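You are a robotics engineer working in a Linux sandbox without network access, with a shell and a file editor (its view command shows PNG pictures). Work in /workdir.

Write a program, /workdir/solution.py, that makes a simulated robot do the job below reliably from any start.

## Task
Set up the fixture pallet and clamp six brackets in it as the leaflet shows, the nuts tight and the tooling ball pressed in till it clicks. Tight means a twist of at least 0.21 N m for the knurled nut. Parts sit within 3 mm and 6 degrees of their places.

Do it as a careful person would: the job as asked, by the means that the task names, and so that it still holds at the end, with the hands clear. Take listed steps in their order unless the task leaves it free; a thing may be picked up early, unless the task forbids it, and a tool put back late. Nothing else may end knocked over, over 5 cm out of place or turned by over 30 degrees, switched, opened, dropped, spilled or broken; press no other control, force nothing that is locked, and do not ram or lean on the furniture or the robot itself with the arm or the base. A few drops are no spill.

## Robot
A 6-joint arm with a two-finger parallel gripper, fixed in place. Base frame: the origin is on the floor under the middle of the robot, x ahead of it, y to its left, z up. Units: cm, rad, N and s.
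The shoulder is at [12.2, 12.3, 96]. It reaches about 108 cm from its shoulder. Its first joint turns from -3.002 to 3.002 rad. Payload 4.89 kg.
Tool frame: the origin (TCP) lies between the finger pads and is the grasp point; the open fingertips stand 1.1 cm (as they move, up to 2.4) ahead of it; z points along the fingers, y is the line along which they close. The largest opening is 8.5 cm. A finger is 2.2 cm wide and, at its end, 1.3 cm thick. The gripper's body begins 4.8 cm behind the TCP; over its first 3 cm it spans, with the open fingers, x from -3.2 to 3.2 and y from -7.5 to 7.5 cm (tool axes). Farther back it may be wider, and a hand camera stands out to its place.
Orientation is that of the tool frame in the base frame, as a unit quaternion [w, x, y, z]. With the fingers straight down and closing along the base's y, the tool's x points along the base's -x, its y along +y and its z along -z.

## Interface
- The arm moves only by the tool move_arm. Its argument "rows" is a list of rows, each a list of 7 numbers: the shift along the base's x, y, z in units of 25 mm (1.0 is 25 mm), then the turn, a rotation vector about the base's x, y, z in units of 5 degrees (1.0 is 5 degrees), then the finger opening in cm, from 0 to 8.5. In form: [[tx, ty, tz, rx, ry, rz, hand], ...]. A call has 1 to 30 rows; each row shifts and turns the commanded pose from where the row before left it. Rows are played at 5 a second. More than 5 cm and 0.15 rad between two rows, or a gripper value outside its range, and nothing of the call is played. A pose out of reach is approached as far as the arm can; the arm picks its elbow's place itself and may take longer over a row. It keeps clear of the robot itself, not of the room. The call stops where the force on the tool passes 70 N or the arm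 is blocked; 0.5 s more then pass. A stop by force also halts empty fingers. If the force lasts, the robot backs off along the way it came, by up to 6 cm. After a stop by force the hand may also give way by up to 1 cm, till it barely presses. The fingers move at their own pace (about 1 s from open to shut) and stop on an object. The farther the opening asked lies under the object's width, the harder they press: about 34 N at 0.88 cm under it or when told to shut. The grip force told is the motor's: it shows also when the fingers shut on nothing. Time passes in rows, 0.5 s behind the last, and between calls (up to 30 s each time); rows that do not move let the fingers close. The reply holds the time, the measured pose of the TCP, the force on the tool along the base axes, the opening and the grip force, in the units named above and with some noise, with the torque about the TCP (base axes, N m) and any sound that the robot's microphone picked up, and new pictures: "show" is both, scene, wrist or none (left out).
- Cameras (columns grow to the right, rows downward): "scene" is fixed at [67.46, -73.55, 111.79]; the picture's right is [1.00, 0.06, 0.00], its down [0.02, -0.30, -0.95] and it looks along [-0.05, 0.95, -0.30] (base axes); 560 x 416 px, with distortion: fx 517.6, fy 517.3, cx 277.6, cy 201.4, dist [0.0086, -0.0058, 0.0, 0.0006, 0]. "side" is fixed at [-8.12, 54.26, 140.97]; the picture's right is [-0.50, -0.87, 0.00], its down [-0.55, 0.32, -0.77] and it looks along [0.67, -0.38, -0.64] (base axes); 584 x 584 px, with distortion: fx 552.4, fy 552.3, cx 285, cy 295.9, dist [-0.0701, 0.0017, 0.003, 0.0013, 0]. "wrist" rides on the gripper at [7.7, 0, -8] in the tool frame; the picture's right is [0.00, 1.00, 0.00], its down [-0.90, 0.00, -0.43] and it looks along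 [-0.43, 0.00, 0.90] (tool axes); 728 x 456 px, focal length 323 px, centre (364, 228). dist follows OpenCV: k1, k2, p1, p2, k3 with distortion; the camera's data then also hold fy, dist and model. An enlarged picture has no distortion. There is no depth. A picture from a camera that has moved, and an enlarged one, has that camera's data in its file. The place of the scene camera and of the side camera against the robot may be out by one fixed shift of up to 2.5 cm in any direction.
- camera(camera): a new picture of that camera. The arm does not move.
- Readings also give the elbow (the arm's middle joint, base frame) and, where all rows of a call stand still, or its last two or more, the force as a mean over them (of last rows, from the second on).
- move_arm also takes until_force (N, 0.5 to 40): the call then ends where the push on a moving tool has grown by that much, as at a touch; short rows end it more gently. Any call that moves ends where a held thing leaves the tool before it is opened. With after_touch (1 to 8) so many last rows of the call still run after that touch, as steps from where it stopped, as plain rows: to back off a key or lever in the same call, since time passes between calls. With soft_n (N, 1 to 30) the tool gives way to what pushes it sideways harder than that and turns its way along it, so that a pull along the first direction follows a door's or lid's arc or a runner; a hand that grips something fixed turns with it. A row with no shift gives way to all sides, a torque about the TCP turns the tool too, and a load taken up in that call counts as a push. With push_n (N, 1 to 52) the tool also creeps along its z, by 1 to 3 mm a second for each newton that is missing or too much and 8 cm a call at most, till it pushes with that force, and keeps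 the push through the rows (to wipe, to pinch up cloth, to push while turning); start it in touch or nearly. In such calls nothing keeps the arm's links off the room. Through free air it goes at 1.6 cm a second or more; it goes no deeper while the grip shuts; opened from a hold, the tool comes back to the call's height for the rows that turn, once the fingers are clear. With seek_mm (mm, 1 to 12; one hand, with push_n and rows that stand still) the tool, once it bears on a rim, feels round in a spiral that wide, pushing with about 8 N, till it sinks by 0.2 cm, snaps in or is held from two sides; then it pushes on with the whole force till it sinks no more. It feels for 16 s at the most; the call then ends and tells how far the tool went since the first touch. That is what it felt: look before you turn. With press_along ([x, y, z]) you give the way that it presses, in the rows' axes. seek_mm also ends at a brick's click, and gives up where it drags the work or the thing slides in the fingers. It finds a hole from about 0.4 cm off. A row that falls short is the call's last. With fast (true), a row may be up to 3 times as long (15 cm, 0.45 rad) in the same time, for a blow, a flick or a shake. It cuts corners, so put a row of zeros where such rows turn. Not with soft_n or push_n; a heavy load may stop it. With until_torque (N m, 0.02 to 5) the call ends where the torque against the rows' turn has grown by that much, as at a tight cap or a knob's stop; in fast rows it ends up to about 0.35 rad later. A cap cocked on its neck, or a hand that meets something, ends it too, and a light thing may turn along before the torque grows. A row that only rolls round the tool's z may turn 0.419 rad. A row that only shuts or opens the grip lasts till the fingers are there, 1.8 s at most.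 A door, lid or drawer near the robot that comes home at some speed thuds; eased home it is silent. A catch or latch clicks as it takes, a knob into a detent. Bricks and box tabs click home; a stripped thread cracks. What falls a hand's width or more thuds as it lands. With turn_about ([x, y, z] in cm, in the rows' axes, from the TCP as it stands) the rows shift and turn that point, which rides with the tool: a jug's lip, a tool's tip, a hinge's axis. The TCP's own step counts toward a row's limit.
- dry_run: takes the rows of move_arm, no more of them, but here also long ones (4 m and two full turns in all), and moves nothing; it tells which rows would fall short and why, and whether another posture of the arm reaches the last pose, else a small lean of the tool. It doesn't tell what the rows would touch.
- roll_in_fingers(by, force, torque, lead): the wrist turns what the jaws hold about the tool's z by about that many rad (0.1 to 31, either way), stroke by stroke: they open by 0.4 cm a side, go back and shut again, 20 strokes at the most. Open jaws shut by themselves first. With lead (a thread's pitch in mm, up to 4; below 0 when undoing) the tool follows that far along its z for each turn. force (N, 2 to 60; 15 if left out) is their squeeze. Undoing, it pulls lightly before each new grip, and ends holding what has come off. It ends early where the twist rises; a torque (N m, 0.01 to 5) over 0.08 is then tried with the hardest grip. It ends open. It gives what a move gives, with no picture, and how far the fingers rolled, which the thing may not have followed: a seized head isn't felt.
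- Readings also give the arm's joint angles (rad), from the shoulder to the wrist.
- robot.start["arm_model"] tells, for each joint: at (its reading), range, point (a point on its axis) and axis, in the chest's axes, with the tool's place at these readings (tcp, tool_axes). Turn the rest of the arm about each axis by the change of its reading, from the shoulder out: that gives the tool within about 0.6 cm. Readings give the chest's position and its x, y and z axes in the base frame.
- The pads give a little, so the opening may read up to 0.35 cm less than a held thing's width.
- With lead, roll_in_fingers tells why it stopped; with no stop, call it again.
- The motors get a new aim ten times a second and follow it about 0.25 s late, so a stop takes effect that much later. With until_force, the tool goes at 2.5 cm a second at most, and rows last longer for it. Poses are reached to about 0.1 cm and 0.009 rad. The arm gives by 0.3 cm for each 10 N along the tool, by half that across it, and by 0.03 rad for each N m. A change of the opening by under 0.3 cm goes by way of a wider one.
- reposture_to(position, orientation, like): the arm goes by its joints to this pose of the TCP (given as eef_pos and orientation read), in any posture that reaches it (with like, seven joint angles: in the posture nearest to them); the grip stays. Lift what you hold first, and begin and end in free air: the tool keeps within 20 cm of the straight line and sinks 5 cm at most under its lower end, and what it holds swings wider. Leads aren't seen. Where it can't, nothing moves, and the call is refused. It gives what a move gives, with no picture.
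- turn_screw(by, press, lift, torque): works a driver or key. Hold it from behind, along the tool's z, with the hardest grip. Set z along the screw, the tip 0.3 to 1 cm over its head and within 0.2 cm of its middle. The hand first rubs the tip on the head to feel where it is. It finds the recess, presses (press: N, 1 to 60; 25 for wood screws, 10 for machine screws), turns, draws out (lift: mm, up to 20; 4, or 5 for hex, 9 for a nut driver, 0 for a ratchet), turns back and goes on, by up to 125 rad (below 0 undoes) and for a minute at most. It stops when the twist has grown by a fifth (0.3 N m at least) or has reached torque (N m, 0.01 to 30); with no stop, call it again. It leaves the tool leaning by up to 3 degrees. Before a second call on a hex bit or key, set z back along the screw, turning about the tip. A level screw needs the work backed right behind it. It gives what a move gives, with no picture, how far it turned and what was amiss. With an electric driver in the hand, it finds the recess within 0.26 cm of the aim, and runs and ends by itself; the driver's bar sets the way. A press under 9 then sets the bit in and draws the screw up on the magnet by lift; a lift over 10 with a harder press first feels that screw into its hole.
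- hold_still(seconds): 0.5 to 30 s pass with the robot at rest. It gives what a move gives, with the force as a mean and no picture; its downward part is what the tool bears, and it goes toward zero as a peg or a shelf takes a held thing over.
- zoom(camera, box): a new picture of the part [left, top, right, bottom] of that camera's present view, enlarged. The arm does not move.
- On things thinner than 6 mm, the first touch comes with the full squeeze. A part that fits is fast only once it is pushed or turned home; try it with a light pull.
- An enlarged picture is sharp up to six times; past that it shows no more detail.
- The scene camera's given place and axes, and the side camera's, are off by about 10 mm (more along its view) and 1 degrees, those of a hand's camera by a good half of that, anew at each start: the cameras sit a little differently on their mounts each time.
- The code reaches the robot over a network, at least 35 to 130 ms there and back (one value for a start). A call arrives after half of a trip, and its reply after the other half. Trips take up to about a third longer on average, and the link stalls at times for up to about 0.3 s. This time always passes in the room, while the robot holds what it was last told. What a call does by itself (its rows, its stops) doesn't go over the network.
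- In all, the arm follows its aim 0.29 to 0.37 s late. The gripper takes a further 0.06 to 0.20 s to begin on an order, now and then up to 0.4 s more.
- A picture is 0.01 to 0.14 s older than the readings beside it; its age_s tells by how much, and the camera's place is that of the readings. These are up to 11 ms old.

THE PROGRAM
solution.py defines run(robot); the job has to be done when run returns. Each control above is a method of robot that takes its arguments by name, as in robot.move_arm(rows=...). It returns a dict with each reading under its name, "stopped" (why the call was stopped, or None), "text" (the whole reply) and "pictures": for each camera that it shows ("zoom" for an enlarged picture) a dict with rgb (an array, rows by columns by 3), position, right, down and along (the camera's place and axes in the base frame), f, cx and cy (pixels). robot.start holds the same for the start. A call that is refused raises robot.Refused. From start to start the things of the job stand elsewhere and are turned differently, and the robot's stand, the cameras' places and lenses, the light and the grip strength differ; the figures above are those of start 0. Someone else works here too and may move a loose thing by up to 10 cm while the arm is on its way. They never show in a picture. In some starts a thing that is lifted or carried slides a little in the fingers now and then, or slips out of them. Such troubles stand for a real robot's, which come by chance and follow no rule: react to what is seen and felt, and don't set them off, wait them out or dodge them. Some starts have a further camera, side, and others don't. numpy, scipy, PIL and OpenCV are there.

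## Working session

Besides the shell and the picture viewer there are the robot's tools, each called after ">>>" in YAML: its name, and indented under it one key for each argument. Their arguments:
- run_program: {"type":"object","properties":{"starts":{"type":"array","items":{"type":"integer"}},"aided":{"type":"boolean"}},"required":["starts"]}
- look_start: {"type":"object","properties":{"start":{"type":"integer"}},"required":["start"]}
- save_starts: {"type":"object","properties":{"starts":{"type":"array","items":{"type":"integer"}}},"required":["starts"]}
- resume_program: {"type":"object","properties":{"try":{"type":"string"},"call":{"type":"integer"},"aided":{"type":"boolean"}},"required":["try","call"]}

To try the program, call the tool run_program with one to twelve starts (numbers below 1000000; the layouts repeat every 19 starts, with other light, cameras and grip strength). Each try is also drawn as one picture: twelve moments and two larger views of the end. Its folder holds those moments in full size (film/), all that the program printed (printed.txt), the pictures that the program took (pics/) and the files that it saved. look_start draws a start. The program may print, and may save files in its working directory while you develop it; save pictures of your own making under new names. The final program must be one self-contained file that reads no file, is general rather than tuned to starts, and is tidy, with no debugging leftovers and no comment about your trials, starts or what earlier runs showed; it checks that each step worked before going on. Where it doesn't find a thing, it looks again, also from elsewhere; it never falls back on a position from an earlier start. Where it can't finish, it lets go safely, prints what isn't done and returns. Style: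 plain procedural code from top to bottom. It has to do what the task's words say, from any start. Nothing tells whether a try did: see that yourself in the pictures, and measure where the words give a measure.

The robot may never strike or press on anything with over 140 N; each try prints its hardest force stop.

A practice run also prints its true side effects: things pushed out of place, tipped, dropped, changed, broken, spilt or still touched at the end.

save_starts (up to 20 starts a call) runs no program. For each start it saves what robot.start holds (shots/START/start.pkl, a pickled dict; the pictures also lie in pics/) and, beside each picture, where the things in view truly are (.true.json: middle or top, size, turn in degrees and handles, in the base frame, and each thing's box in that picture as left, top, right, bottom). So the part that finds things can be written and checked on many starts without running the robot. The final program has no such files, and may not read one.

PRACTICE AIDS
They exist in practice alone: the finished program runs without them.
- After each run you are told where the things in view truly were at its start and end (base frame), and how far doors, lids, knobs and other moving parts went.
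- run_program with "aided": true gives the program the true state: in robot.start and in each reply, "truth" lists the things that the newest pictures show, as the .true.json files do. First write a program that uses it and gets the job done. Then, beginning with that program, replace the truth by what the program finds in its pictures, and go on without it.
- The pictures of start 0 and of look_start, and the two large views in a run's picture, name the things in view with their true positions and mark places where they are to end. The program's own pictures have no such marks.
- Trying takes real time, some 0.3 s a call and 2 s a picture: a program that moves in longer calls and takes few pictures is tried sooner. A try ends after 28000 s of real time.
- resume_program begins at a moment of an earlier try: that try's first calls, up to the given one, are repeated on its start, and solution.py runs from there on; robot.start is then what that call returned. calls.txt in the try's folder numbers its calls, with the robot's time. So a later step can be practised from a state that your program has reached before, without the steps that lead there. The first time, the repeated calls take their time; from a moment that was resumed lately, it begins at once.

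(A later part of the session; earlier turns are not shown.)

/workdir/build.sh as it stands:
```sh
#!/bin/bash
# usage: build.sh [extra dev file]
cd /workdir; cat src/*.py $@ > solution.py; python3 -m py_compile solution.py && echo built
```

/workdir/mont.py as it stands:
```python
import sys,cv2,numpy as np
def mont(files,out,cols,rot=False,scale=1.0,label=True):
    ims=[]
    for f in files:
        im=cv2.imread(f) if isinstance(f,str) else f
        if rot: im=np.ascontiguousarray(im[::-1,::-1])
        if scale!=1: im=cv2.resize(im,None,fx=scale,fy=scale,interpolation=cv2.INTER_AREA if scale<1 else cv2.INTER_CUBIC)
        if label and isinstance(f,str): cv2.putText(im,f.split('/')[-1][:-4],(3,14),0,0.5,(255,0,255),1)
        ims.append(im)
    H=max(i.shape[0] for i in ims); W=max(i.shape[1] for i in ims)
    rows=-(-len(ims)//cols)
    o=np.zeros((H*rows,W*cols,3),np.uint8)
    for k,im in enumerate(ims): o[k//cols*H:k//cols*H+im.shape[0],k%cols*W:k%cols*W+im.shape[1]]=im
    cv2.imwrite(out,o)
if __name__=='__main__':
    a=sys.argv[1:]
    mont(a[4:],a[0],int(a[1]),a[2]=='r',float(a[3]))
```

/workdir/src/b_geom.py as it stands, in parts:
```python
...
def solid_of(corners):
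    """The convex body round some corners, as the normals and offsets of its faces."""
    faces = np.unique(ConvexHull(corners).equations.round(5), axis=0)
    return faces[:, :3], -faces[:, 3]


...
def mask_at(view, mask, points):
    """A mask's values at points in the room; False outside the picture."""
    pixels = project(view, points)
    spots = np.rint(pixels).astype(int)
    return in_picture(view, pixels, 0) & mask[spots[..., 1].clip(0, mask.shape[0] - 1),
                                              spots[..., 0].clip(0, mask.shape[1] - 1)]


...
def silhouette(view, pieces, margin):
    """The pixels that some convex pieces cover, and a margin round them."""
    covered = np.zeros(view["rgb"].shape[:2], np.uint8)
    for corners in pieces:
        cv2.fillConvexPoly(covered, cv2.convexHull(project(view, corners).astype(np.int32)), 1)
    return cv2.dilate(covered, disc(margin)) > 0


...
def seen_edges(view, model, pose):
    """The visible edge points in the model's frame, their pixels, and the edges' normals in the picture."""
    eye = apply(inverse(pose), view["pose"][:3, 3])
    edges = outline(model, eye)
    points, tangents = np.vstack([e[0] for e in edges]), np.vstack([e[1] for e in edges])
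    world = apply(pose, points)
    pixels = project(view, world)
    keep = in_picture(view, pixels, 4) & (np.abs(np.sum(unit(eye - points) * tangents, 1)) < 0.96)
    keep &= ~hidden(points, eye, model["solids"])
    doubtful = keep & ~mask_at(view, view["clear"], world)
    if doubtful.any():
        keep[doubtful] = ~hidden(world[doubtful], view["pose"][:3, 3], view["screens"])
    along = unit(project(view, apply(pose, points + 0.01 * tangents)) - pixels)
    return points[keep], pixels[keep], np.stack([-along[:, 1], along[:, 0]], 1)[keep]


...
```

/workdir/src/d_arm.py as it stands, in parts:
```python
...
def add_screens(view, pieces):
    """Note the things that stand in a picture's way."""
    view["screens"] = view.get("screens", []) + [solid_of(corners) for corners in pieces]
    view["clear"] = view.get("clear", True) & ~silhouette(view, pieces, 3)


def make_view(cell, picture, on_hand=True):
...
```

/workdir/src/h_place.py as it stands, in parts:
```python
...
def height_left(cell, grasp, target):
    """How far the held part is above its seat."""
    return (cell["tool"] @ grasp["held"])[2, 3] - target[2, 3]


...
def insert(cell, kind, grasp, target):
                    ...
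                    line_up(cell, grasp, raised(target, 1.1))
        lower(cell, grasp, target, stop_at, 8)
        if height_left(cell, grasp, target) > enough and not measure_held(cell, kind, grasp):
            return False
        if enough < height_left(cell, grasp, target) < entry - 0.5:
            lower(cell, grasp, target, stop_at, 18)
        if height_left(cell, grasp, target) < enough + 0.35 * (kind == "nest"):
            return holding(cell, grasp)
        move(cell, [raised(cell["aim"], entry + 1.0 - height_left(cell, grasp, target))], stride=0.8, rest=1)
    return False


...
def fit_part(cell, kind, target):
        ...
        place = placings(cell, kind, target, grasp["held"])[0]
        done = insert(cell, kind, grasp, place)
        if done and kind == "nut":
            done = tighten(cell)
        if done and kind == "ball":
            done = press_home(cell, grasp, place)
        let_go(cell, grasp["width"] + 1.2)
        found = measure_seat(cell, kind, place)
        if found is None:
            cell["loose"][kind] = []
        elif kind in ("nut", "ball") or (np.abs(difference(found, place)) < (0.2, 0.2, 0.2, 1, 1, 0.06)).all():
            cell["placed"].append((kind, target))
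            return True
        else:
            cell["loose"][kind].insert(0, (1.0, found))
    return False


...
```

```bash
cd /workdir; for s in 0 4 5; do grep -v '^ *[0-9]*     [a-z]* 0\.' runs/015_start$s/log.txt | cut -c1-200 | head -48; echo; done
```

```text
  12 calibrate True [54.67 10.13 76.2 ] -45.07466617685672
  28 SURVEY 10s
  28 == nest [-9.6  0.   0.   0. ] sim 42 real 63
  30    look nest [   0.42   15.8    -2.2  -160.96] 0.94 moved [-0.04 -0.04  0.14 -0.03] 
  39    held 0.93 [-0.03  0.01  0.07  0.07  0.09 -0.05] 
  44    lower 8 False from [-0.03 -0.04] to [-0.04 -0.01  5.28  0.12  0.17 -0.19] [-0.5, -0.4, -0.9]
  45    lower 25 False from [-0.04 -0.01] to [-0.04  0.04  1.09  0.12  0.17 -0.19] [-0.1, -0.1, -2.0]
  46    held 0.90 [ 0.03  0.01 -0.02  0.   -0.15  0.14] 
  47    lower 8 True from [-0.07  0.06] to [-0.03 -0.04 -0.05  0.06  0.04 -0.33] [-0.5, -0.6, 0.0]
  50    seat [-0.04 -0.04 -0.05  0.    0.   -0.33] 0.91
  50 == nest [0. 0. 0. 0.] sim 84 real 110
  52    look nest [ 14.93  21.3   -2.2  161.93] 0.96 moved [-0.05  0.    0.13 -0.  ] 
  60    held 0.96 [-0.    0.03  0.04 -0.06  0.04 -0.09] 
  62    lower 8 False from [0.05 0.06] to [ 0.07  0.04  5.31  0.03  0.06 -0.08] [-0.2, 0.4, -2.0]
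  63    lower 25 False from [0.07 0.04] to [-0.11  0.05  1.03  0.03  0.06 -0.08] [-1.1, -0.1, -1.3]
  64    held 0.91 [-0.02 -0.03  0.02 -0.06  0.01 -0.  ] 
  65    lower 8 False from [-0.08  0.03] to [-0.02 -0.02 -0.04  0.08  0.09 -0.07] [-1.4, -0.8, 3.3]
  68    seat [-0.02 -0.05 -0.07  0.    0.   -0.12] 0.93
  68 == nest [9.6 0.  0.  0. ] sim 114 real 149
  70    look nest [ -14.27   19.74   -2.2  -179.93] 0.96 moved [-0.06 -0.    0.12  0.01] 
  77    held 0.92 [-0.02 -0.01  0.09 -0.    0.02 -0.04] 
  83    lower 8 False from [-0.03  0.05] to [-0.01  0.05  5.3   0.02 -0.09 -0.37] [-0.2, 1.3, -1.6]
  84    lower 25 False from [-0.01  0.05] to [-0.    0.06  0.99 -0.01  0.02 -0.37] [0.2, 0.0, -1.9]
  85    held 0.88 [ 0.01  0.02 -0.02 -0.14 -0.04 -0.01] 
  86    lower 8 False from [-0.02  0.08] to [ 0.01  0.03 -0.06  0.13  0.04 -0.36] [-0.6, -0.2, 4.6]
  89    seat [ 0.02  0.03 -0.04  0.    0.   -0.49] 0.93
  89 == bracket [-12.    0.    0.8   0. ] sim 148 real 199
  91    look bracket [ -22.56    8.23   -1.87 -157.05] 0.78 moved [-0.01  0.04  0.01 -0.72] [0.94, 0.28]
  98    held 0.83 [-0.03 -0.05  0.02  0.16 -0.12  0.11] 
 101    lower 8 True from [0. 0.] to [-0.04  0.07 -0.07  0.17  0.26  0.17] [-0.1, -0.4, -0.1]
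 104    seat None 0.16
 120 SURVEY 14s
 122    look bracket [-27.73  21.11  -2.2  173.53] 0.68 moved [-0.07 -0.01  0.07  0.08] [0.94, 0.26]
 132    held 0.82 [-0.15  0.03 -0.12 -0.42 -0.73  0.54] 
 135    lower 8 True from [-0.22  0.04] to [-0.24  0.04  2.69 -0.07  0.43 -0.34] [0.6, 0.0, 1.2]
 136    held 0.83 [ 0.01  0.   -0.84  0.2  -0.29 -0.04] SLID
 138    held 0.77 [ 0.    0.02 -0.04  0.25  1.12 -0.22] 
 141    lower 8 True from [-0.05  0.04] to [-0.05  0.03  3.51 -0.29 -0.37 -0.19] [-0.1, 0.7, 1.3]
 142    held 0.74 [ 0.01 -0.02 -0.02 -0.08 -0.55  0.04] 
 144    held 0.77 [-0.04 -0.02  0.03  0.27  0.2   0.37] 
 147    lower 8 True from [0.09 0.11] to [ 0.09  0.11  3.47  0.11 -0.26 -0.6 ] [-0.2, -0.5, 1.1]
 148    held 0.80 [-0.01  0.02 -0.02 -0.07 -0.37 -0.06] 
 150    held 0.74 [ 0.02 -0.   -0.01 -0.01  0.54 -0.25] 
 151      !! move_arm stopped in row 2: the force on the tool passed its limit at 71 N (the readings are from after the stop); the commanded pose is now the measured one [] [46.53, 18.65, 83.17] 5.78 
 153    lower 8 True from [0.22 0.1 ] to [ 0.22  0.1   3.51 -0.07 -0.32 -0.3 ] [-0.3, 0.1, 0.9]
 154    held 0.74 [ 0.01  0.01 -0.01 -0.11 -0.39 -0.03] 
 156    held 0.75 [ 0.   -0.05  0.02  0.1   0.14  0.13] 
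 159    lower 8 True from [0.44 0.13] to [ 0.45  0.14  3.51  0.1  -0.14 -0.39] [0.2, -0.1, 0.7]

  12 calibrate True [58.19 34.87 76.23] -44.92046032649459
  28 SURVEY 13s
  28 == nest [-9.6  0.   0.  -0. ] sim 42 real 66
  30    look nest [-10.69  19.29  -2.2  166.49] 0.95 moved [ 0.01  0.02  0.14 -0.08] 
  37    held 0.93 [-0.03  0.03  0.09  0.11  0.12  0.01] 
  39    lower 8 False from [-0.03  0.04] to [-0.01  0.02  5.26 -0.22 -0.21 -0.2 ] [-0.4, 0.4, -1.4]
  40    lower 25 False from [-0.01  0.02] to [-0.07  0.01  1.14 -0.22 -0.21 -0.2 ] [2.9, -0.4, -0.6]
  41    held 0.89 [-0.   -0.01  0.    0.07 -0.06  0.06] 
  42    lower 8 False from [-0.06  0.02] to [ 0.    0.01 -0.08 -0.19 -0.3  -0.27] [0.6, -1.2, 3.1]
  45    seat [-0.02 -0.   -0.08  0.    0.   -0.04] 0.91
  45 == nest [-0.  0.  0. -0.] sim 80 real 109
  47    look nest [  1.63  18.29  -2.2  167.34] 0.96 moved [ 0.02 -0.    0.12 -0.07] 
  56    held 0.94 [-0.04  0.04  0.07 -0.1   0.17  0.04] 
  59    lower 8 False from [-0.02 -0.01] to [ 0.01  0.09  5.46  0.06 -0.07 -0.07] [-0.2, 0.0, -2.1]
  60    lower 25 False from [0.01 0.09] to [ 0.03  0.06  1.07  0.15  0.07 -0.07] [-0.4, 0.4, -1.7]
  61    held 0.90 [-0.01 -0.01 -0.03 -0.07 -0.09 -0.04] 
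  62    lower 8 False from [0.04 0.05] to [ 0.08 -0.   -0.04  0.27 -0.1  -0.02] [-1.5, 0.7, 2.7]
  65    seat [ 0.04 -0.   -0.06  0.    0.   -0.04] 0.94
  65 == nest [ 9.6  0.   0.  -0. ] sim 112 real 148
  67    look nest [15.99 18.64 -2.2  79.  ] 0.92 moved [ 0.01 -0.    0.12 -0.05] 
  75    held 0.96 [-0.02 -0.    0.07  0.14  0.33  0.04] 
  79    lower 8 False from [ 0.01 -0.02] to [-0.09 -0.08  5.36  0.43  0.04  0.03] [1.2, 1.8, -0.7]
  80    lower 25 False from [-0.09 -0.08] to [ 0.04 -0.12  1.11  0.24  0.17  0.03] [-0.3, 0.6, -1.7]
  81    held 0.90 [ 0.02  0.01  0.03  0.05  0.   -0.1 ] 
  82    lower 8 True from [ 0.04 -0.1 ] to [ 0.   -0.06 -0.11  0.31  0.15  0.13] [-0.7, -0.5, 1.3]
  85    seat [ 0.01 -0.08 -0.11  0.    0.    0.04] 0.98
  85 == bracket [-12.    0.    0.8  -0. ] sim 144 real 195
  85    plan bracket [-33.48   1.25  -1.93 175.48] cost 0.35 fit True open 7.3 lean 0 posture [26.37 -1.37]
  87    look bracket [-33.47   1.28  -1.83  -4.56] 0.82 moved [  0.02   0.01   0.1  179.96] [0.97, 0.4]
  87    plan bracket [-33.47   1.28  -1.83  -4.56] cost 0.36 fit True open 7.3 lean 0 posture [26.34 -1.37]
  94    held 0.85 [-0.07  0.    0.02  0.17 -0.6   0.24] 
  97    lower 8 True from [ 0.01 -0.02] to [-0.04 -0.02 -0.06  0.13  0.22 -0.02] [0.7, -0.6, -0.4]
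 100    seat None 0.04
 116 SURVEY 17s
 118    look bracket [ -28.71   23.86   -2.2  -121.18] 0.87 moved [ -0.02   0.02   0.12 179.97] [0.85, 0.35]
 126    held 0.78 [-0.07  0.02 -0.4  -0.11 -0.47 -0.2 ] SLID
 129    lower 8 True from [-0.05 -0.07] to [-0.03 -0.08  2.96  0.18  0.23  0.21] [0.7, 0.1, 0.7]
 130    held 0.88 [-0.04  0.   -0.58 -0.   -0.61 -0.17] SLID
 132    held 0.85 [ 0.    0.   -0.04  0.05 -0.    0.08] 
 135    lower 8 True from [0.06 0.04] to [0.06 0.05 3.58 0.15 0.34 0.19] [0.9, -0.8, 0.8]
 136    held 0.83 [-0.01  0.    0.03  0.03  0.03 -0.04] 
 138    held 0.84 [-0.03 -0.03 -0.03  0.06 -0.05 -0.09] 
 141    lower 8 True from [0.14 0.19] to [ 0.13  0.2   3.57  0.02  0.38 -0.15] [0.2, -0.6, 1.1]
 142    held 0.84 [-0.    0.05  0.01  0.04 -0.    0.05] 
 144    held 0.81 [ 0.01 -0.01 -0.02  0.01  0.03  0.12] 
 147    lower 8 True from [0.19 0.27] to [0.18 0.28 3.59 0.18 0.39 0.14] [0.1, -0.5, 2.2]
 148    held 0.80 [ 0.02 -0.02  0.06 -0.12  0.05  0.01] 
 150    held 0.85 [-0.   -0.01 -0.03  0.1  -0.17 -0.03] 

  12 calibrate True [54.66 38.39 76.27] -44.79785707813681
  28 SURVEY 15s
  28 == nest [-9.6  0.   0.  -0. ] sim 41 real 67
  30    look nest [  -1.04   19.04   -2.2  -178.1 ] 0.95 moved [ 0.05  0.02  0.04 -0.07] 
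  38    held 0.97 [-0.03 -0.05  0.03 -0.04  0.24  0.04] 
  41    lower 8 False from [ 0.01 -0.06] to [ 0.02 -0.01  5.31  0.    0.01 -0.23] [0.0, 0.3, -1.5]
  42    lower 25 False from [ 0.02 -0.01] to [-0.02  0.04  1.06  0.02 -0.1  -0.23] [1.8, -0.7, -1.5]
  43    held 0.90 [-0.01  0.   -0.01  0.06 -0.05  0.  ] 
  44    lower 8 True from [-0.02  0.05] to [ 0.01  0.04 -0.01 -0.02 -0.18 -0.24] [0.7, -0.5, 0.2]
  47    seat [ 0.02  0.01 -0.05  0.    0.   -0.18] 0.94
  47 == nest [ 0.  0.  0. -0.] sim 83 real 113
  49    look nest [-13.06  16.59  -2.2   80.28] 0.94 moved [0.06 0.07 0.06 0.07] 
  56    held 0.97 [ 0.02 -0.04  0.05  0.15  0.17  0.05] 
  58    lower 8 False from [-0.05  0.04] to [-0.   -0.02  5.24 -0.03  0.39  0.34] [0.4, 0.2, -2.0]
  59    lower 25 False from [-0.   -0.02] to [-0.06 -0.04  1.06 -0.03  0.39  0.34] [0.6, -0.2, -1.9]
  60    held 0.91 [-0.03 -0.03 -0.01  0.    0.01 -0.05] 
  61    lower 8 True from [-0.05 -0.08] to [-0.   -0.04 -0.08 -0.16  0.31  0.5 ] [0.5, 0.7, -0.9]
  64    seat [ 0.02 -0.02 -0.06  0.    0.    0.42] 0.96
  64 == nest [ 9.6  0.   0.  -0. ] sim 111 real 150
  66    look nest [ 11.58  16.23  -2.2  168.18] 0.97 moved [-0.02 -0.04  0.06 -0.05] 
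  74    held 0.96 [-0.01  0.04  0.06 -0.01  0.22 -0.05] 
  77    lower 8 False from [ 0.05 -0.03] to [ 0.07 -0.04  5.28 -0.36 -0.1   0.06] [-0.2, -0.4, -1.5]
  78    lower 25 False from [ 0.07 -0.04] to [ 0.07 -0.05  1.12 -0.36 -0.1   0.06] [-0.4, -0.4, -1.9]
  79    held 0.91 [-0.01  0.01  0.02 -0.22 -0.21 -0.09] 
  80    lower 8 False from [ 0.08 -0.04] to [ 0.05 -0.02 -0.09  0.02 -0.07  0.15] [-0.6, -0.4, 6.0]
  83    seat [ 0.03 -0.04 -0.05  0.    0.    0.08] 0.95
  83 == bracket [-12.    0.    0.8  -0. ] sim 141 real 194
  83    plan bracket [ -41.07   10.74   -2.29 -175.41] cost 0.46 fit True open 7.3 lean 0 posture [12.89 -1.38]
  85    look bracket [-41.14  10.86  -2.2    4.6 ] 0.90 moved [   0.03    0.13    0.09 -179.99] [0.91, 0.33]
  85    plan bracket [-41.14  10.86  -2.2    4.6 ] cost 0.46 fit True open 7.3 lean 0 posture [12.75 -1.38]
  92    held 0.88 [-0.08  0.05  0.07  0.06 -0.42  0.21] 
  94    lower 8 True from [ 0.   -0.03] to [ 0.    0.01 -0.06  0.25  0.04 -0.19] [0.3, 0.4, 1.6]
  97    seat None 0.07
 113 SURVEY 17s
 115    look bracket [-28.83   1.34  -1.86   0.02] 0.84 moved [   0.01    0.13   -0.04 -179.94] [0.97, 0.4]
 123    held 0.86 [-0.05  0.08 -0.12 -0.52 -0.34  0.11] 
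 126    lower 8 True from [ 0. -0.] to [-0.01  0.02  2.69  0.21  0.23 -0.09] [0.2, -0.5, 0.6]
 127    held 0.90 [-0.03 -0.03 -0.85  0.05  0.06 -0.01] SLID
 129    held 0.91 [ 0.03 -0.02 -0.13  0.49 -0.55  0.  ] 
 132    lower 8 True from [0.1  0.12] to [ 0.16  0.17  3.56  0.28  0.1  -0.08] [0.0, 0.1, 0.9]
 133    held 0.80 [ 0.01 -0.01  0.04 -0.07  0.12  0.04] 
 135    held 0.88 [-0.01  0.01 -0.02  0.05 -0.18  0.02] 
 138    lower 8 True from [0.27 0.27] to [ 0.33  0.37  3.55  0.31  0.16 -0.14] [0.4, 0.7, 0.2]
 139    held 0.82 [-0.    0.01  0.01 -0.04  0.11 -0.05] 
 141    held 0.85 [-0.01 -0.02 -0.    0.06 -0.09 -0.04] 
 144    lower 8 True from [0.63 0.6 ] to [ 0.63  0.62  3.54  0.35  0.24 -0.05] [1.4, -0.1, 1.5]
 145    held 0.81 [-0.02  0.01  0.01  0.02  0.05 -0.08] 
 147    held 0.83 [ 0.   -0.01 -0.   -0.13 -0.08  0.02] 
```

```bash
cd /workdir; python3 mont.py /tmp/m.png 3 n 0.7 $(ls runs/015_start0/d*bracket*.jpg | head -4) $(ls runs/015_start4/d*bracket_seat.jpg | head -2) $(ls runs/015_start5/d*bracket*.jpg | head -3)
```

```text
(no output)
```

View /tmp/m.png

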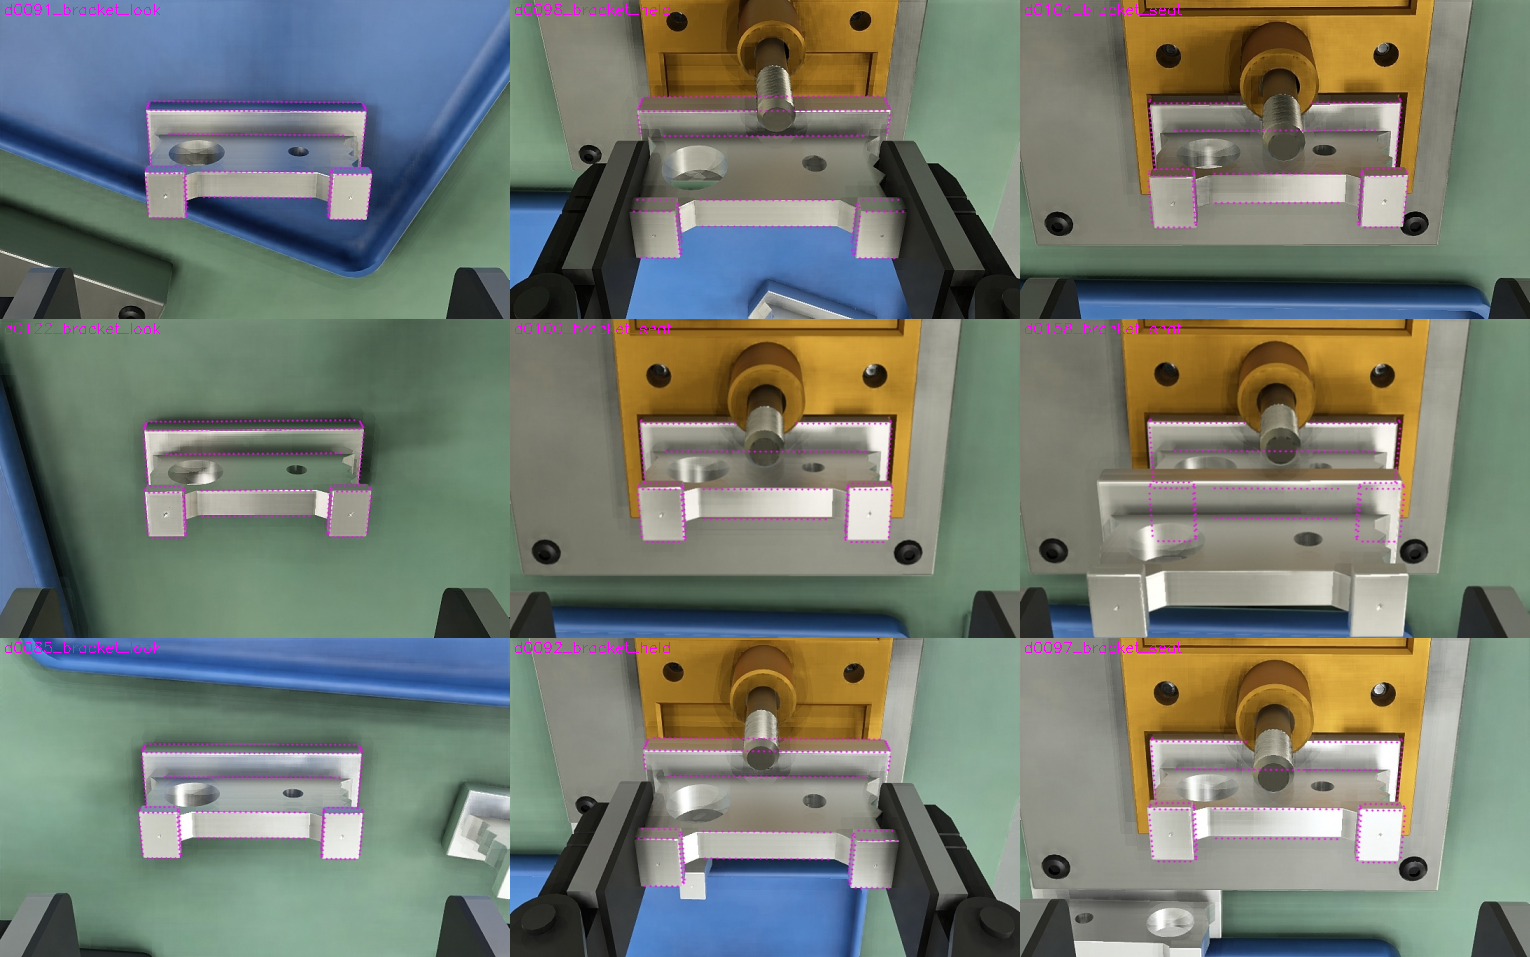

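```bash
cd /workdir; python3 - <<'EOF'
s=open('src/d_arm.py').read()
s=s.replace('''    view["screens"] = view.get("screens", []) + [solid_of(corners) for corners in pieces]
    view["clear"] = view.get("clear", True) & ~silhouette(view, pieces, 3)
''','''    view["screens"] = view.get("screens", []) + [solid_of(corners) for corners in pieces]
    view["unscreened"] = view.get("unscreened", True) & ~silhouette(view, pieces, 3)
    view.setdefault("clear", view["unscreened"])
''')
open('src/d_arm.py','w').write(s)
s=open('src/b_geom.py').read()
s=s.replace('''~mask_at(view, view["clear"], world)
    if doubtful''','''~mask_at(view, view["unscreened"], world)
    if doubtful''')
open('src/b_geom.py','w').write(s)
s=open('src/h_place.py').read()
s=s.replace('''entry + 1.0 - height_left(cell, grasp, target))], stride=0.8, rest=1)''','''max(0.5, entry + 1.0 - height_left(cell, grasp, target)))], stride=0.8, rest=1)''')
s=s.replace('''        if found is None:
            cell["loose"][kind] = []
''','''        if found is None:
            return False
''')
open('src/h_place.py','w').write(s)
EOF
./build.sh dev_log.py
```

```text
built
```

>>> run_program:
  starts: [0,4,5]

```text
start 0: the program ran to its end; ended at 418 s after 248 calls; force stops 0; side effects: none; picture: runs/016_start0/film.png
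truly, at the start (base frame, cm): twin nest middle [58.6, 34.2, 75.7], turned 135.0 degrees; pallet bracket middle [29.7, 47.9, 75.8], turned 128.0 degrees; pallet bracket middle [33.3, 27.7, 76.2], turned 109.0 degrees; strap clamp middle [68.6, -12.5, 74.6], turned 57.0 degrees; thick washer middle [76.0, -0.3, 76.0], turned -45.0 degrees; twin nest middle [66.2, 21.0, 75.7], turned -26.0 degrees; pallet bracket middle [44.6, 31.9, 76.2], turned 158.0 degrees; pallet bracket middle [23.9, 40.2, 75.8], turned 111.0 degrees; strap clamp middle [86.5, -13.9, 74.6], turned -73.0 degrees; thick washer middle [79.6, -3.9, 76.0], turned -45.0 degrees; twin nest middle [80.3, 14.6, 75.7], turned 117.0 degrees; pallet bracket middle [48.2, 53.9, 75.8], turned 47.0 degrees; pallet bracket middle [50.1, 44.7, 75.8], turned 128.0 degrees; strap clamp middle [75.8, -18.5, 74.6], turned -165.0 degrees; thick washer middle [83.1, -7.4, 76.0], turned -45.0 degrees; knurled nut middle [59.4, -7.9, 74.9], turned 163.0 degrees
truly, at the end (base frame, cm): twin nest middle [61.5, 3.3, 77.9], turned 135.0 degrees; pallet bracket middle [46.2, 18.7, 78.8], turned -45.0 degrees; pallet bracket middle [59.8, 5.0, 78.8], turned -45.0 degrees; strap clamp middle [68.6, -12.5, 74.6], turned 57.0 degrees; thick washer middle [76.0, -0.3, 76.0], turned -45.0 degrees; twin nest middle [47.9, 16.9, 77.9], turned -45.0 degrees; pallet bracket middle [49.6, 15.3, 78.8], turned -45.0 degrees; pallet bracket middle [53.0, 11.8, 78.8], turned -45.0 degrees; strap clamp middle [86.5, -13.9, 74.6], turned -73.0 degrees; thick washer middle [79.6, -3.9, 76.0], turned -45.0 degrees; twin nest middle [54.7, 10.1, 77.9], turned 135.0 degrees; pallet bracket middle [56.4, 8.5, 78.8], turned -45.0 degrees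; pallet bracket middle [63.2, 1.6, 78.8], turned -45.0 degrees; strap clamp middle [75.8, -18.5, 74.6], turned -165.0 degrees; thick washer middle [83.1, -7.4, 76.0], turned -45.0 degrees; knurled nut middle [59.4, -7.9, 74.9], turned 163.0 degrees
Not done: {'nest': 0, 'nut': 3, 'strap': 3, 'bracket': 0, 'washer': 3, 'ball': 1}

start 4: the program ran to its end; ended at 510 s after 288 calls; force stops 0; side effects: none; picture: runs/016_start4/film.png
truly, at the start (base frame, cm): twin nest middle [64.3, 56.1, 75.7], turned 121.0 degrees; pallet bracket middle [35.4, 59.4, 76.2], turned -50.0 degrees; pallet bracket middle [31.3, 66.5, 75.8], turned 158.0 degrees; strap clamp middle [73.7, 14.4, 74.6], turned 11.0 degrees; thick washer middle [79.5, 24.4, 76.0], turned -45.0 degrees; twin nest middle [72.3, 46.7, 75.7], turned -58.0 degrees; pallet bracket middle [54.7, 72.0, 75.8], turned -166.0 degrees; pallet bracket middle [41.9, 80.3, 75.8], turned -6.0 degrees; strap clamp middle [78.8, 5.3, 74.6], turned -27.0 degrees; thick washer middle [83.1, 20.9, 76.0], turned -45.0 degrees; twin nest middle [82.7, 36.8, 75.7], turned 34.0 degrees; pallet bracket middle [36.2, 45.1, 75.8], turned 44.0 degrees; pallet bracket middle [25.6, 62.4, 75.8], turned 49.0 degrees; strap clamp middle [85.3, 10.4, 74.6], turned 2.0 degrees; thick washer middle [86.6, 17.3, 76.0], turned -45.0 degrees; knurled nut middle [62.6, 44.7, 74.9], turned -118.0 degrees
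truly, at the end (base frame, cm): twin nest middle [65.0, 28.1, 77.9], turned 135.0 degrees; pallet bracket middle [59.9, 33.1, 78.8], turned -45.0 degrees; pallet bracket middle [53.1, 40.0, 78.8], turned -45.0 degrees; strap clamp middle [73.7, 14.4, 74.6], turned 11.0 degrees; thick washer middle [79.5, 24.4, 76.0], turned -45.0 degrees; twin nest middle [51.4, 41.6, 77.9], turned -45.0 degrees; pallet bracket middle [49.7, 43.4, 78.8], turned -45.0 degrees; pallet bracket middle [66.7, 26.4, 78.8], turned -45.0 degrees; strap clamp middle [78.8, 5.3, 74.6], turned -27.0 degrees; thick washer middle [83.1, 20.9, 76.0], turned -45.0 degrees; twin nest middle [58.2, 34.9, 77.9], turned -45.0 degrees; pallet bracket middle [63.3, 29.8, 78.8], turned -45.0 degrees; pallet bracket middle [56.4, 36.5, 78.8], turned -45.0 degrees; strap clamp middle [85.3, 10.4, 74.6], turned 2.0 degrees; thick washer middle [86.6, 17.3, 76.0], turned -45.0 degrees; knurled nut middle [62.6, 44.7, 74.9], turned -118.0 degrees
Not done: {'nest': 0, 'nut': 3, 'strap': 3, 'bracket': 0, 'washer': 3, 'ball': 1}

start 5: the program ran to its end; ended at 1209 s after 465 calls; force stops 0; side effects: none; picture: runs/016_start5/film.png
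truly, at the start (base frame, cm): twin nest middle [57.1, 59.4, 75.7], turned -145.0 degrees; pallet bracket middle [53.6, 71.3, 75.8], turned 144.0 degrees; pallet bracket middle [45.3, 54.9, 75.8], turned 134.0 degrees; strap clamp middle [58.0, 22.8, 74.6], turned -43.0 degrees; thick washer middle [76.0, 27.9, 76.0], turned -45.0 degrees; twin nest middle [67.3, 52.7, 75.7], turned -43.0 degrees; pallet bracket middle [35.1, 59.6, 76.2], turned -45.0 degrees; pallet bracket middle [25.5, 68.7, 75.8], turned 130.0 degrees; strap clamp middle [72.0, 17.9, 74.6], turned 66.0 degrees; thick washer middle [79.5, 24.4, 76.0], turned -45.0 degrees; twin nest middle [74.3, 41.8, 75.7], turned -57.0 degrees; pallet bracket middle [33.1, 75.1, 75.8], turned -41.0 degrees; pallet bracket middle [26.1, 57.9, 75.8], turned -138.0 degrees; strap clamp middle [75.1, 11.6, 74.6], turned 43.0 degrees; thick washer middle [83.1, 20.9, 76.0], turned -45.0 degrees; knurled nut middle [81.5, 36.1, 74.9], turned -27.0 degrees
truly, at the end (base frame, cm): twin nest middle [54.7, 38.4, 77.9], turned 135.0 degrees; pallet bracket middle [63.2, 29.9, 78.8], turned -45.0 degrees; pallet bracket middle [59.7, 33.3, 78.8], turned -45.0 degrees; strap clamp middle [61.6, 31.6, 80.6], turned -45.0 degrees; thick washer middle [61.5, 31.6, 81.5], turned -63.0 degrees; twin nest middle [47.9, 45.2, 77.9], turned -45.0 degrees; pallet bracket middle [56.4, 36.7, 78.8], turned -45.0 degrees; pallet bracket middle [49.5, 43.5, 78.8], turned -45.0 degrees; strap clamp middle [47.9, 45.1, 80.6], turned -45.0 degrees; thick washer middle [54.6, 38.4, 81.5], turned 9.0 degrees; twin nest middle [61.5, 31.6, 77.9], turned -45.0 degrees; pallet bracket middle [46.2, 46.9, 78.8], turned -45.0 degrees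; pallet bracket middle [53.0, 40.0, 78.8], turned -45.0 degrees; strap clamp middle [54.7, 38.4, 80.6], turned -45.0 degrees; thick washer middle [47.9, 45.2, 81.5], turned 7.0 degrees; knurled nut middle [47.9, 45.2, 82.7], turned -145.0 degrees
```

```bash
cd /workdir; tail -12 runs/016_start0/log.txt | cut -c1-200; echo; tail -12 runs/016_start4/log.txt | cut -c1-200; echo; sed -n '/== strap/,$p' runs/016_start5/log.txt | cut -c1-420
```

```text
 231     ball 0.74@[33.8, 18.0, -2.3, 45.1]
 231    plan strap [35.13 -5.29 -2.28 60.49] None
 231    pick -> None gap 0.0
 247 SURVEY 4s
 247     nut 0.97@[21.7, 1.5, -2.3, 45.1] 0.96@[16.1, -9.4, -2.3, 45.1] 0.95@[12.2, 11.3, -2.3, 45.1]
 247     strap 0.89@[25.9, -6.1, -2.3, 102.0] 0.86@[35.2, -5.3, -2.3, 60.4] 0.83@[39.5, 5.5, -2.3, 152.0] 0.42@[-48.7, 0.2, -2.5, 92.3]
 247     washer 0.86@[32.6, 7.7, -0.7, 45.1] 0.84@[22.5, 7.7, -0.5, 45.1] 0.75@[27.5, 7.7, -0.6, 45.1] 0.44@[-55.9, 12.3, -0.5, 45.1] 0.36@[27.3, 21.7, -0.5, 45.1]
 247     ball 0.64@[33.9, 18.1, -2.2, 45.1]
 247    plan strap [ 25.91  -6.12  -2.26 102.  ] None
 247    pick -> None gap 0.0
 247 FAILED strap
 248 END real 524

 271     ball 0.65@[23.9, 13.0, -2.3, 44.9] 0.37@[-34.9, -11.5, -2.2, 44.9] 0.35@[-53.2, 2.5, -2.2, 44.9]
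 271    plan strap [25.52 -3.53 -2.36 56.41] None
 271    pick -> None gap 0.02
 287 SURVEY 6s
 287     nut 0.96@[28.4, 29.9, -2.4, 44.9] 0.88@[-3.8, 10.1, -2.2, 44.9] 0.88@[12.8, -7.7, -2.3, 44.9]
 287     strap 0.88@[25.4, -3.5, -2.3, 56.2] 0.75@[35.5, -6.3, -2.4, -162.4] 0.75@[36.5, 1.9, -2.3, 46.4] 0.39@[-48.6, 0.3, -2.3, 92.8]
 287     washer 0.73@[32.6, 7.7, -0.7, 44.9] 0.73@[27.6, 7.7, -0.7, 44.9] 0.68@[22.6, 7.6, -0.6, 44.9] 0.43@[-55.9, 12.5, -0.5, 44.9] 0.38@[-58.5, 12.5, -0.5, 44.9]
 287     ball 0.65@[23.9, 13.1, -2.3, 44.9] 0.38@[-54.4, -2.6, -2.2, 44.9]
 287    plan strap [25.44 -3.51 -2.3  56.23] None
 287    pick -> None gap 0.02
 287 FAILED strap
 288 END real 622

 190 == strap [-9.6  0.   3.8 -0. ] sim 327 real 416
 190    plan strap [ 26.88  -2.27  -2.36 110.9 ] None
 190    pick -> None gap 7.07
 206 SURVEY 7s
 206     nut 0.98@[20.1, 24.3, -2.3, 44.8] 0.97@[27.6, 15.7, -2.2, 44.8] 0.84@[20.7, 17.3, -2.3, 44.8]
 206     strap 0.93@[13.4, -8.7, -2.3, -178.7] 0.89@[33.4, -4.6, -2.2, 87.7] 0.79@[26.9, -2.3, -2.2, 110.6] 0.38@[-48.4, -0.7, -2.1, 89.1]
 206     washer 0.79@[32.5, 7.6, -0.5, 44.8] 0.74@[27.6, 7.7, -0.6, 44.8] 0.70@[22.5, 7.6, -0.5, 44.8] 0.42@[27.6, 21.7, -0.6, 44.8] 0.42@[-48.2, 2.1, -0.6, 44.8]
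 206     ball 0.73@[34.8, 3.8, -2.3, 44.8] 0.41@[-48.5, 2.4, -2.2, 44.8]
 206    plan strap [  13.45   -8.67   -2.25 -178.65] None
 206    pick -> None gap 0.0
 222 SURVEY 6s
 222     nut 0.98@[20.7, 17.3, -2.3, 44.8] 0.98@[27.6, 15.8, -2.3, 44.8] 0.97@[20.1, 24.4, -2.3, 44.8]
 222     strap 0.97@[26.8, -2.3, -2.2, 110.8] 0.94@[33.4, -4.5, -2.3, 87.9] 0.89@[13.4, -8.7, -2.3, -178.4] 0.48@[-48.8, 0.3, -2.5, 92.2]
 222     washer 0.79@[27.5, 7.6, -0.5, 44.8] 0.71@[32.6, 7.7, -0.7, 44.8] 0.64@[22.6, 7.7, -0.7, 44.8] 0.51@[-56.3, 12.8, -0.5, 44.8] 0.48@[-58.7, 12.7, -0.5, 44.8]
 222     ball 0.67@[34.7, 3.9, -2.3, 44.8]
 224    look strap [ 26.82  -2.28  -2.2  110.83] 0.84 moved [ 0.01 -0.03  0.02  0.08] 
 232    held 0.84 [-0.04 -0.01  0.1  -0.12  0.23 -0.13] 
 234    lower 8 False from [0. 0.] to [ 0.09 -0.05 -0.11  0.26  0.08  0.13] [-1.7, -0.8, 2.0]
 237    seat [ 0.01 -0.03  0.01  0.    0.    0.16] 0.91
 237 == strap [-0.   0.   3.8 -0. ] sim 412 real 530
 237    plan strap [33.41 -4.54 -2.29 87.86] None
 237    pick -> None gap 3.95
 253 SURVEY 5s
 253     nut 0.94@[20.1, 24.3, -2.3, 44.8] 0.93@[27.6, 15.8, -2.2, 44.8] 0.80@[20.7, 17.3, -2.3, 44.8]
 253     strap 0.90@[33.4, -4.6, -2.2, 87.7] 0.76@[13.4, -8.6, -2.2, -178.8] 0.39@[-48.4, -0.7, -2.1, 89.9]
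 253     washer 0.78@[32.5, 7.6, -0.5, 44.8] 0.74@[27.6, 7.6, -0.6, 44.8] 0.72@[22.6, 7.7, -0.5, 44.8] 0.41@[27.6, 21.7, -0.6, 44.8] 0.37@[-48.7, 2.0, -0.5, 44.8]
 253     ball 0.71@[34.8, 3.8, -2.3, 44.8] 0.42@[-48.5, 2.4, -2.2, 44.8]
 255    look strap [33.38 -4.6  -2.2  87.83] 0.76 moved [-0.03 -0.    0.01  0.15] 
 266    held 0.84 [ 0.01 -0.03  0.06 -0.12  0.54 -0.02] 
 271    lower 8 False from [-0.03 -0.04] to [-0.01 -0.01 -0.07  0.31  0.14 -0.14] [-0.2, -0.4, 2.5]
 274    seat [-0.03  0.01 -0.04  0.    0.   -0.09] 0.92
 274 == strap [ 9.6  0.   3.8 -0. ] sim 474 real 618
 274    plan strap [  13.42   -8.63   -2.2  -178.82] cost 2.33 fit False open 8.5 lean 0 posture [36.29 -0.63]
 276    look strap [  13.4    -8.72   -2.2  -178.24] 0.89 moved [-0.08 -0.05  0.    0.59] 
 276    plan strap [  13.4    -8.72   -2.2  -178.24] cost 2.33 fit False open 8.5 lean 0 posture [36.39 -0.64]
 283    held 0.88 [-0.06 -0.02  0.09 -0.18  1.52 -0.12] 
 287    set_down -> [ 24.4   -2.8   -2.2  174.87] gap 8.53
 287    plan strap [ 24.4   -2.8   -2.2  174.87] cost 0.56 fit True open 4.3 lean 0 posture [26.06  0.96]
 289    look strap [ 24.29  -2.82  -2.2  174.98] 0.96 moved [-0.09  0.07  0.    0.11] 
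 289    plan strap [ 24.29  -2.82  -2.2  174.98] cost 0.44 fit True open 4.3 lean 0 posture [26.13  0.96]
 296    held 0.81 [ 0.03 -0.05  0.02  0.24  0.32 -0.06] 
 299    lower 8 True from [ 0.04 -0.03] to [ 0.04  0.01 -0.02  0.33  0.16 -0.08] [-0.7, -1.0, 0.9]
 302    seat [ 0.04  0.01 -0.01  0.    0.   -0.07] 0.94
 302 == washer [-9.6  0.   5.  90. ] sim 524 real 694
 302    plan washer [32.51  7.56 -0.5  44.83] cost 3.15 fit False open 3.9 lean 20 posture [ 2.96 -0.14]
 304    look washer [32.55  7.62 -0.55 44.83] 1.00 moved [ 0.06  0.01 -0.06  0.  ] 
 304    plan washer [32.55  7.62 -0.55 44.83] cost 1.21 fit True open 3.1 lean 0 posture [12.72  0.35]
 306    look washer [32.57  7.6  -0.59 44.83] 0.90 moved [ 0.   -0.02 -0.04  0.  ] 
 306    plan washer [32.57  7.6  -0.59 44.83] cost 1.16 fit True open 3.1 lean 0 posture [12.73  0.35]
 314    held 0.91 [-0.07 -0.    0.12  0.2  -0.69 -0.12] 
 317    lower 8 False from [0.04 0.02] to [ 0.07  0.04  0.52 -0.31  0.05  0.06] [0.3, 0.2, -0.6]
 320    seat [ 0.07  0.   -0.02  0.    0.    0.  ] 0.92
 320 == washer [-0.  0.  5. 90.] sim 554 real 736
 320    plan washer [27.61  7.59 -0.58 44.83] cost 3.41 fit True open 3.9 lean 0 posture [15.13  0.35]
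 322    look washer [27.55  7.63 -0.6  44.83] 0.93 moved [-0.02  0.07 -0.03  0.  ] 
 322    plan washer [27.55  7.63 -0.6  44.83] cost 3.41 fit True open 3.9 lean 0 posture [15.13  0.35]
 331    held 0.94 [-0.06 -0.03  0.05  0.07 -0.36  0.11] 
 334    lower 8 False from [0.01 0.  ] to [ 0.04  0.03  0.39  0.16 -0.1   0.31] [0.2, 0.2, -0.6]
 337    seat [-0.01 -0.03 -0.1   0.    0.   -0.  ] 0.92
 337 == washer [ 9.6  0.   5.  90. ] sim 582 real 777
 337    plan washer [22.59  7.7  -0.54 44.83] cost 0.44 fit True open 3.9 lean 0 posture [17.19 -0.96]
 339    look washer [22.51  7.68 -0.58 44.83] 0.96 moved [-0.07  0.04 -0.04  0.  ] 
 339    plan washer [22.51  7.68 -0.58 44.83] cost 0.44 fit True open 3.9 lean 0 posture [17.24 -0.96]
 348    held 0.93 [-0.06 -0.03  0.09  0.04 -0.79 -0.07] 
 351    lower 8 False from [0.   0.01] to [ 0.01  0.1   0.45 -0.12  0.07 -0.05] [0.3, -1.4, 1.5]
 354    seat [ 0.02 -0.06 -0.1   0.    0.   -0.  ] 0.92
 354 == nut [-9.6  0.   5.6 90. ] sim 607 real 813
 354    plan nut [20.12 24.32 -2.31 44.83] None
 354    pick -> None gap 3.57
 370 SURVEY 4s
 370     nut 0.99@[20.1, 24.3, -2.3, 44.8] 0.99@[27.6, 15.8, -2.3, 44.8] 0.88@[20.7, 17.3, -2.3, 44.8]
 370     ball 0.73@[34.8, 3.8, -2.3, 44.8] 0.39@[-48.5, 2.4, -2.2, 44.8]
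 370    plan nut [20.12 24.31 -2.3  44.83] None
 370    pick -> None gap 0.0
 386 SURVEY 3s
 386     nut 0.98@[20.7, 17.3, -2.3, 44.8] 0.98@[20.1, 24.4, -2.3, 44.8] 0.95@[27.6, 15.8, -2.3, 44.8]
 386     ball 0.63@[34.7, 3.9, -2.3, 44.8]
 388    look nut [20.68 17.25 -2.2  44.83] 0.68 moved [-0.05 -0.02  0.07 -0.  ] 
 395    held 0.69 [-0.05 -0.06  0.13  0.01  0.5  -0.01] 
 398    lower 8 True from [0.04 0.03] to [0.03 0.04 0.54 0.27 0.05 0.13] [0.1, -0.1, 0.2]
 399      ROLL ['eef_pos: [47.86, 45.22, 84.72]', 'wrist_force: [-0.3, 0.5, -1.0]', 'mean force: [-0.04, 0.19, -0.09]', 'wrist_torque: [0.01, 0.03, -0.01]', 'finger_gap: 4.41', 'grip_force: 0.0', 'fingers rolled: 18.5', 'strokes: 7']
 400      ROLL ['eef_pos: [47.84, 45.15, 84.4]', 'wrist_force: [0.1, -0.2, -0.2]', 'mean force: [0.22, 0.06, -0.16]', 'wrist_torque: [-0.02, -0.01, 0.02]', 'finger_gap: 4.41', 'grip_force: 0.1', 'fingers rolled: 15.708', 'strokes: 6']
 401      ROLL ['eef_pos: [47.82, 45.13, 84.42]', 'wrist_force: [0.3, 0.5, -0.1]', 'mean force: [-0.02, 0.13, -0.15]', 'wrist_torque: [0.0, 0.02, 0.0]', 'finger_gap: 4.41', 'grip_force: 0.1', 'fingers rolled: 0.0', 'strokes: 2', 'stopped: the twist at the wrist rose to the torque asked for']
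 404    seat [0.01 0.   0.02 0.   0.   0.  ] 0.62
 404 == nut [-0.   0.   5.6 90. ] sim 835 real 1161
 406    look nut [20.12 24.32 -2.2  44.83] 0.73 moved [-0.05 -0.02  0.08 -0.  ] 
 415    held 0.67 [-0.01 -0.06  0.05  0.07  0.52 -0.02] 
 418    lower 8 True from [0.01 0.02] to [ 0.01  0.01  0.59  0.16 -0.02  0.09] [0.4, 0.4, 0.0]
 419      ROLL ['eef_pos: [54.65, 38.4, 84.7]', 'wrist_force: [1.1, 0.3, -1.4]', 'mean force: [-0.22, 0.07, -0.31]', 'wrist_torque: [-0.05, -0.02, 0.01]', 'finger_gap: 4.41', 'grip_force: 0.0', 'fingers rolled: 18.675', 'strokes: 7']
 420      ROLL ['eef_pos: [54.63, 38.43, 84.46]', 'wrist_force: [-0.5, 1.2, -0.3]', 'mean force: [0.19, 0.04, -0.26]', 'wrist_torque: [0.03, -0.03, 0.01]', 'finger_gap: 4.29', 'grip_force: 0.1', 'fingers rolled: 14.748', 'strokes: 7', 'stopped: the twist at the wrist rose to the torque asked for']
 423    seat [-0.02  0.02 -0.06  0.    0.   -0.  ] 0.64
 423 == nut [ 9.6  0.   5.6 90. ] sim 1003 real 1405
 425    look nut [27.51 15.74 -2.2  44.83] 0.71 moved [-0.09  0.02  0.07 -0.  ] 
 433    held 0.69 [-0.04  0.    0.08 -0.12  0.63 -0.09] 
 440    lower 8 True from [0.03 0.09] to [ 0.01  0.02  0.58  0.04  0.28 -0.06] [0.4, -0.3, 0.0]
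 441      ROLL ['eef_pos: [61.41, 31.58, 84.7]', 'wrist_force: [1.4, 0.1, -0.3]', 'mean force: [-0.09, -0.15, 0.0]', 'wrist_torque: [0.02, -0.03, 0.0]', 'finger_gap: 4.47', 'grip_force: 0.0', 'fingers rolled: 18.85', 'strokes: 7']
 442      ROLL ['eef_pos: [61.44, 31.63, 84.39]', 'wrist_force: [-0.2, -0.3, -0.4]', 'mean force: [0.01, 0.09, -0.11]', 'wrist_torque: [-0.01, 0.01, -0.02]', 'finger_gap: 4.4', 'grip_force: 0.1', 'fingers rolled: 14.748', 'strokes: 7', 'stopped: the twist at the wrist rose to the torque asked for']
 445    seat [-0.03  0.   -0.03  0.    0.   -0.  ] 0.58
 445 == ball [ 4.8   6.    0.25 90.  ] sim 1173 real 1643
 445    plan ball [34.74  3.89 -2.25 44.83] cost 0.45 fit True open 3.1 lean 0 posture [14.76 -1.22]
 447    look ball [34.74  3.78 -2.2  44.83] 0.77 moved [-0.08 -0.08  0.05  0.  ] 
 447    plan ball [34.74  3.78 -2.2  44.83] cost 0.45 fit True open 3.1 lean 0 posture [14.85 -1.22]
 457    held 0.71 [-0.04 -0.1   0.13 -0.39  1.61 -0.01] 
 460    lower 8 True from [ 0.04 -0.05] to [ 0.06 -0.01  0.33 -0.26 -0.18 -0.11] [1.2, 0.3, -1.3]
 461      !! move_arm stopped in row 14: the force on the tool changed by as much as was asked; the commanded pose now lies on the row's line, as far along as the tool got ['heard: snap'] [62.18, 39.21, 80.42] 1.56 [0.6, -0.6, 0.8]
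 464    seat [-0.03  0.01 -0.05  0.    0.    0.  ] 0.79
 465 END real 1684
```

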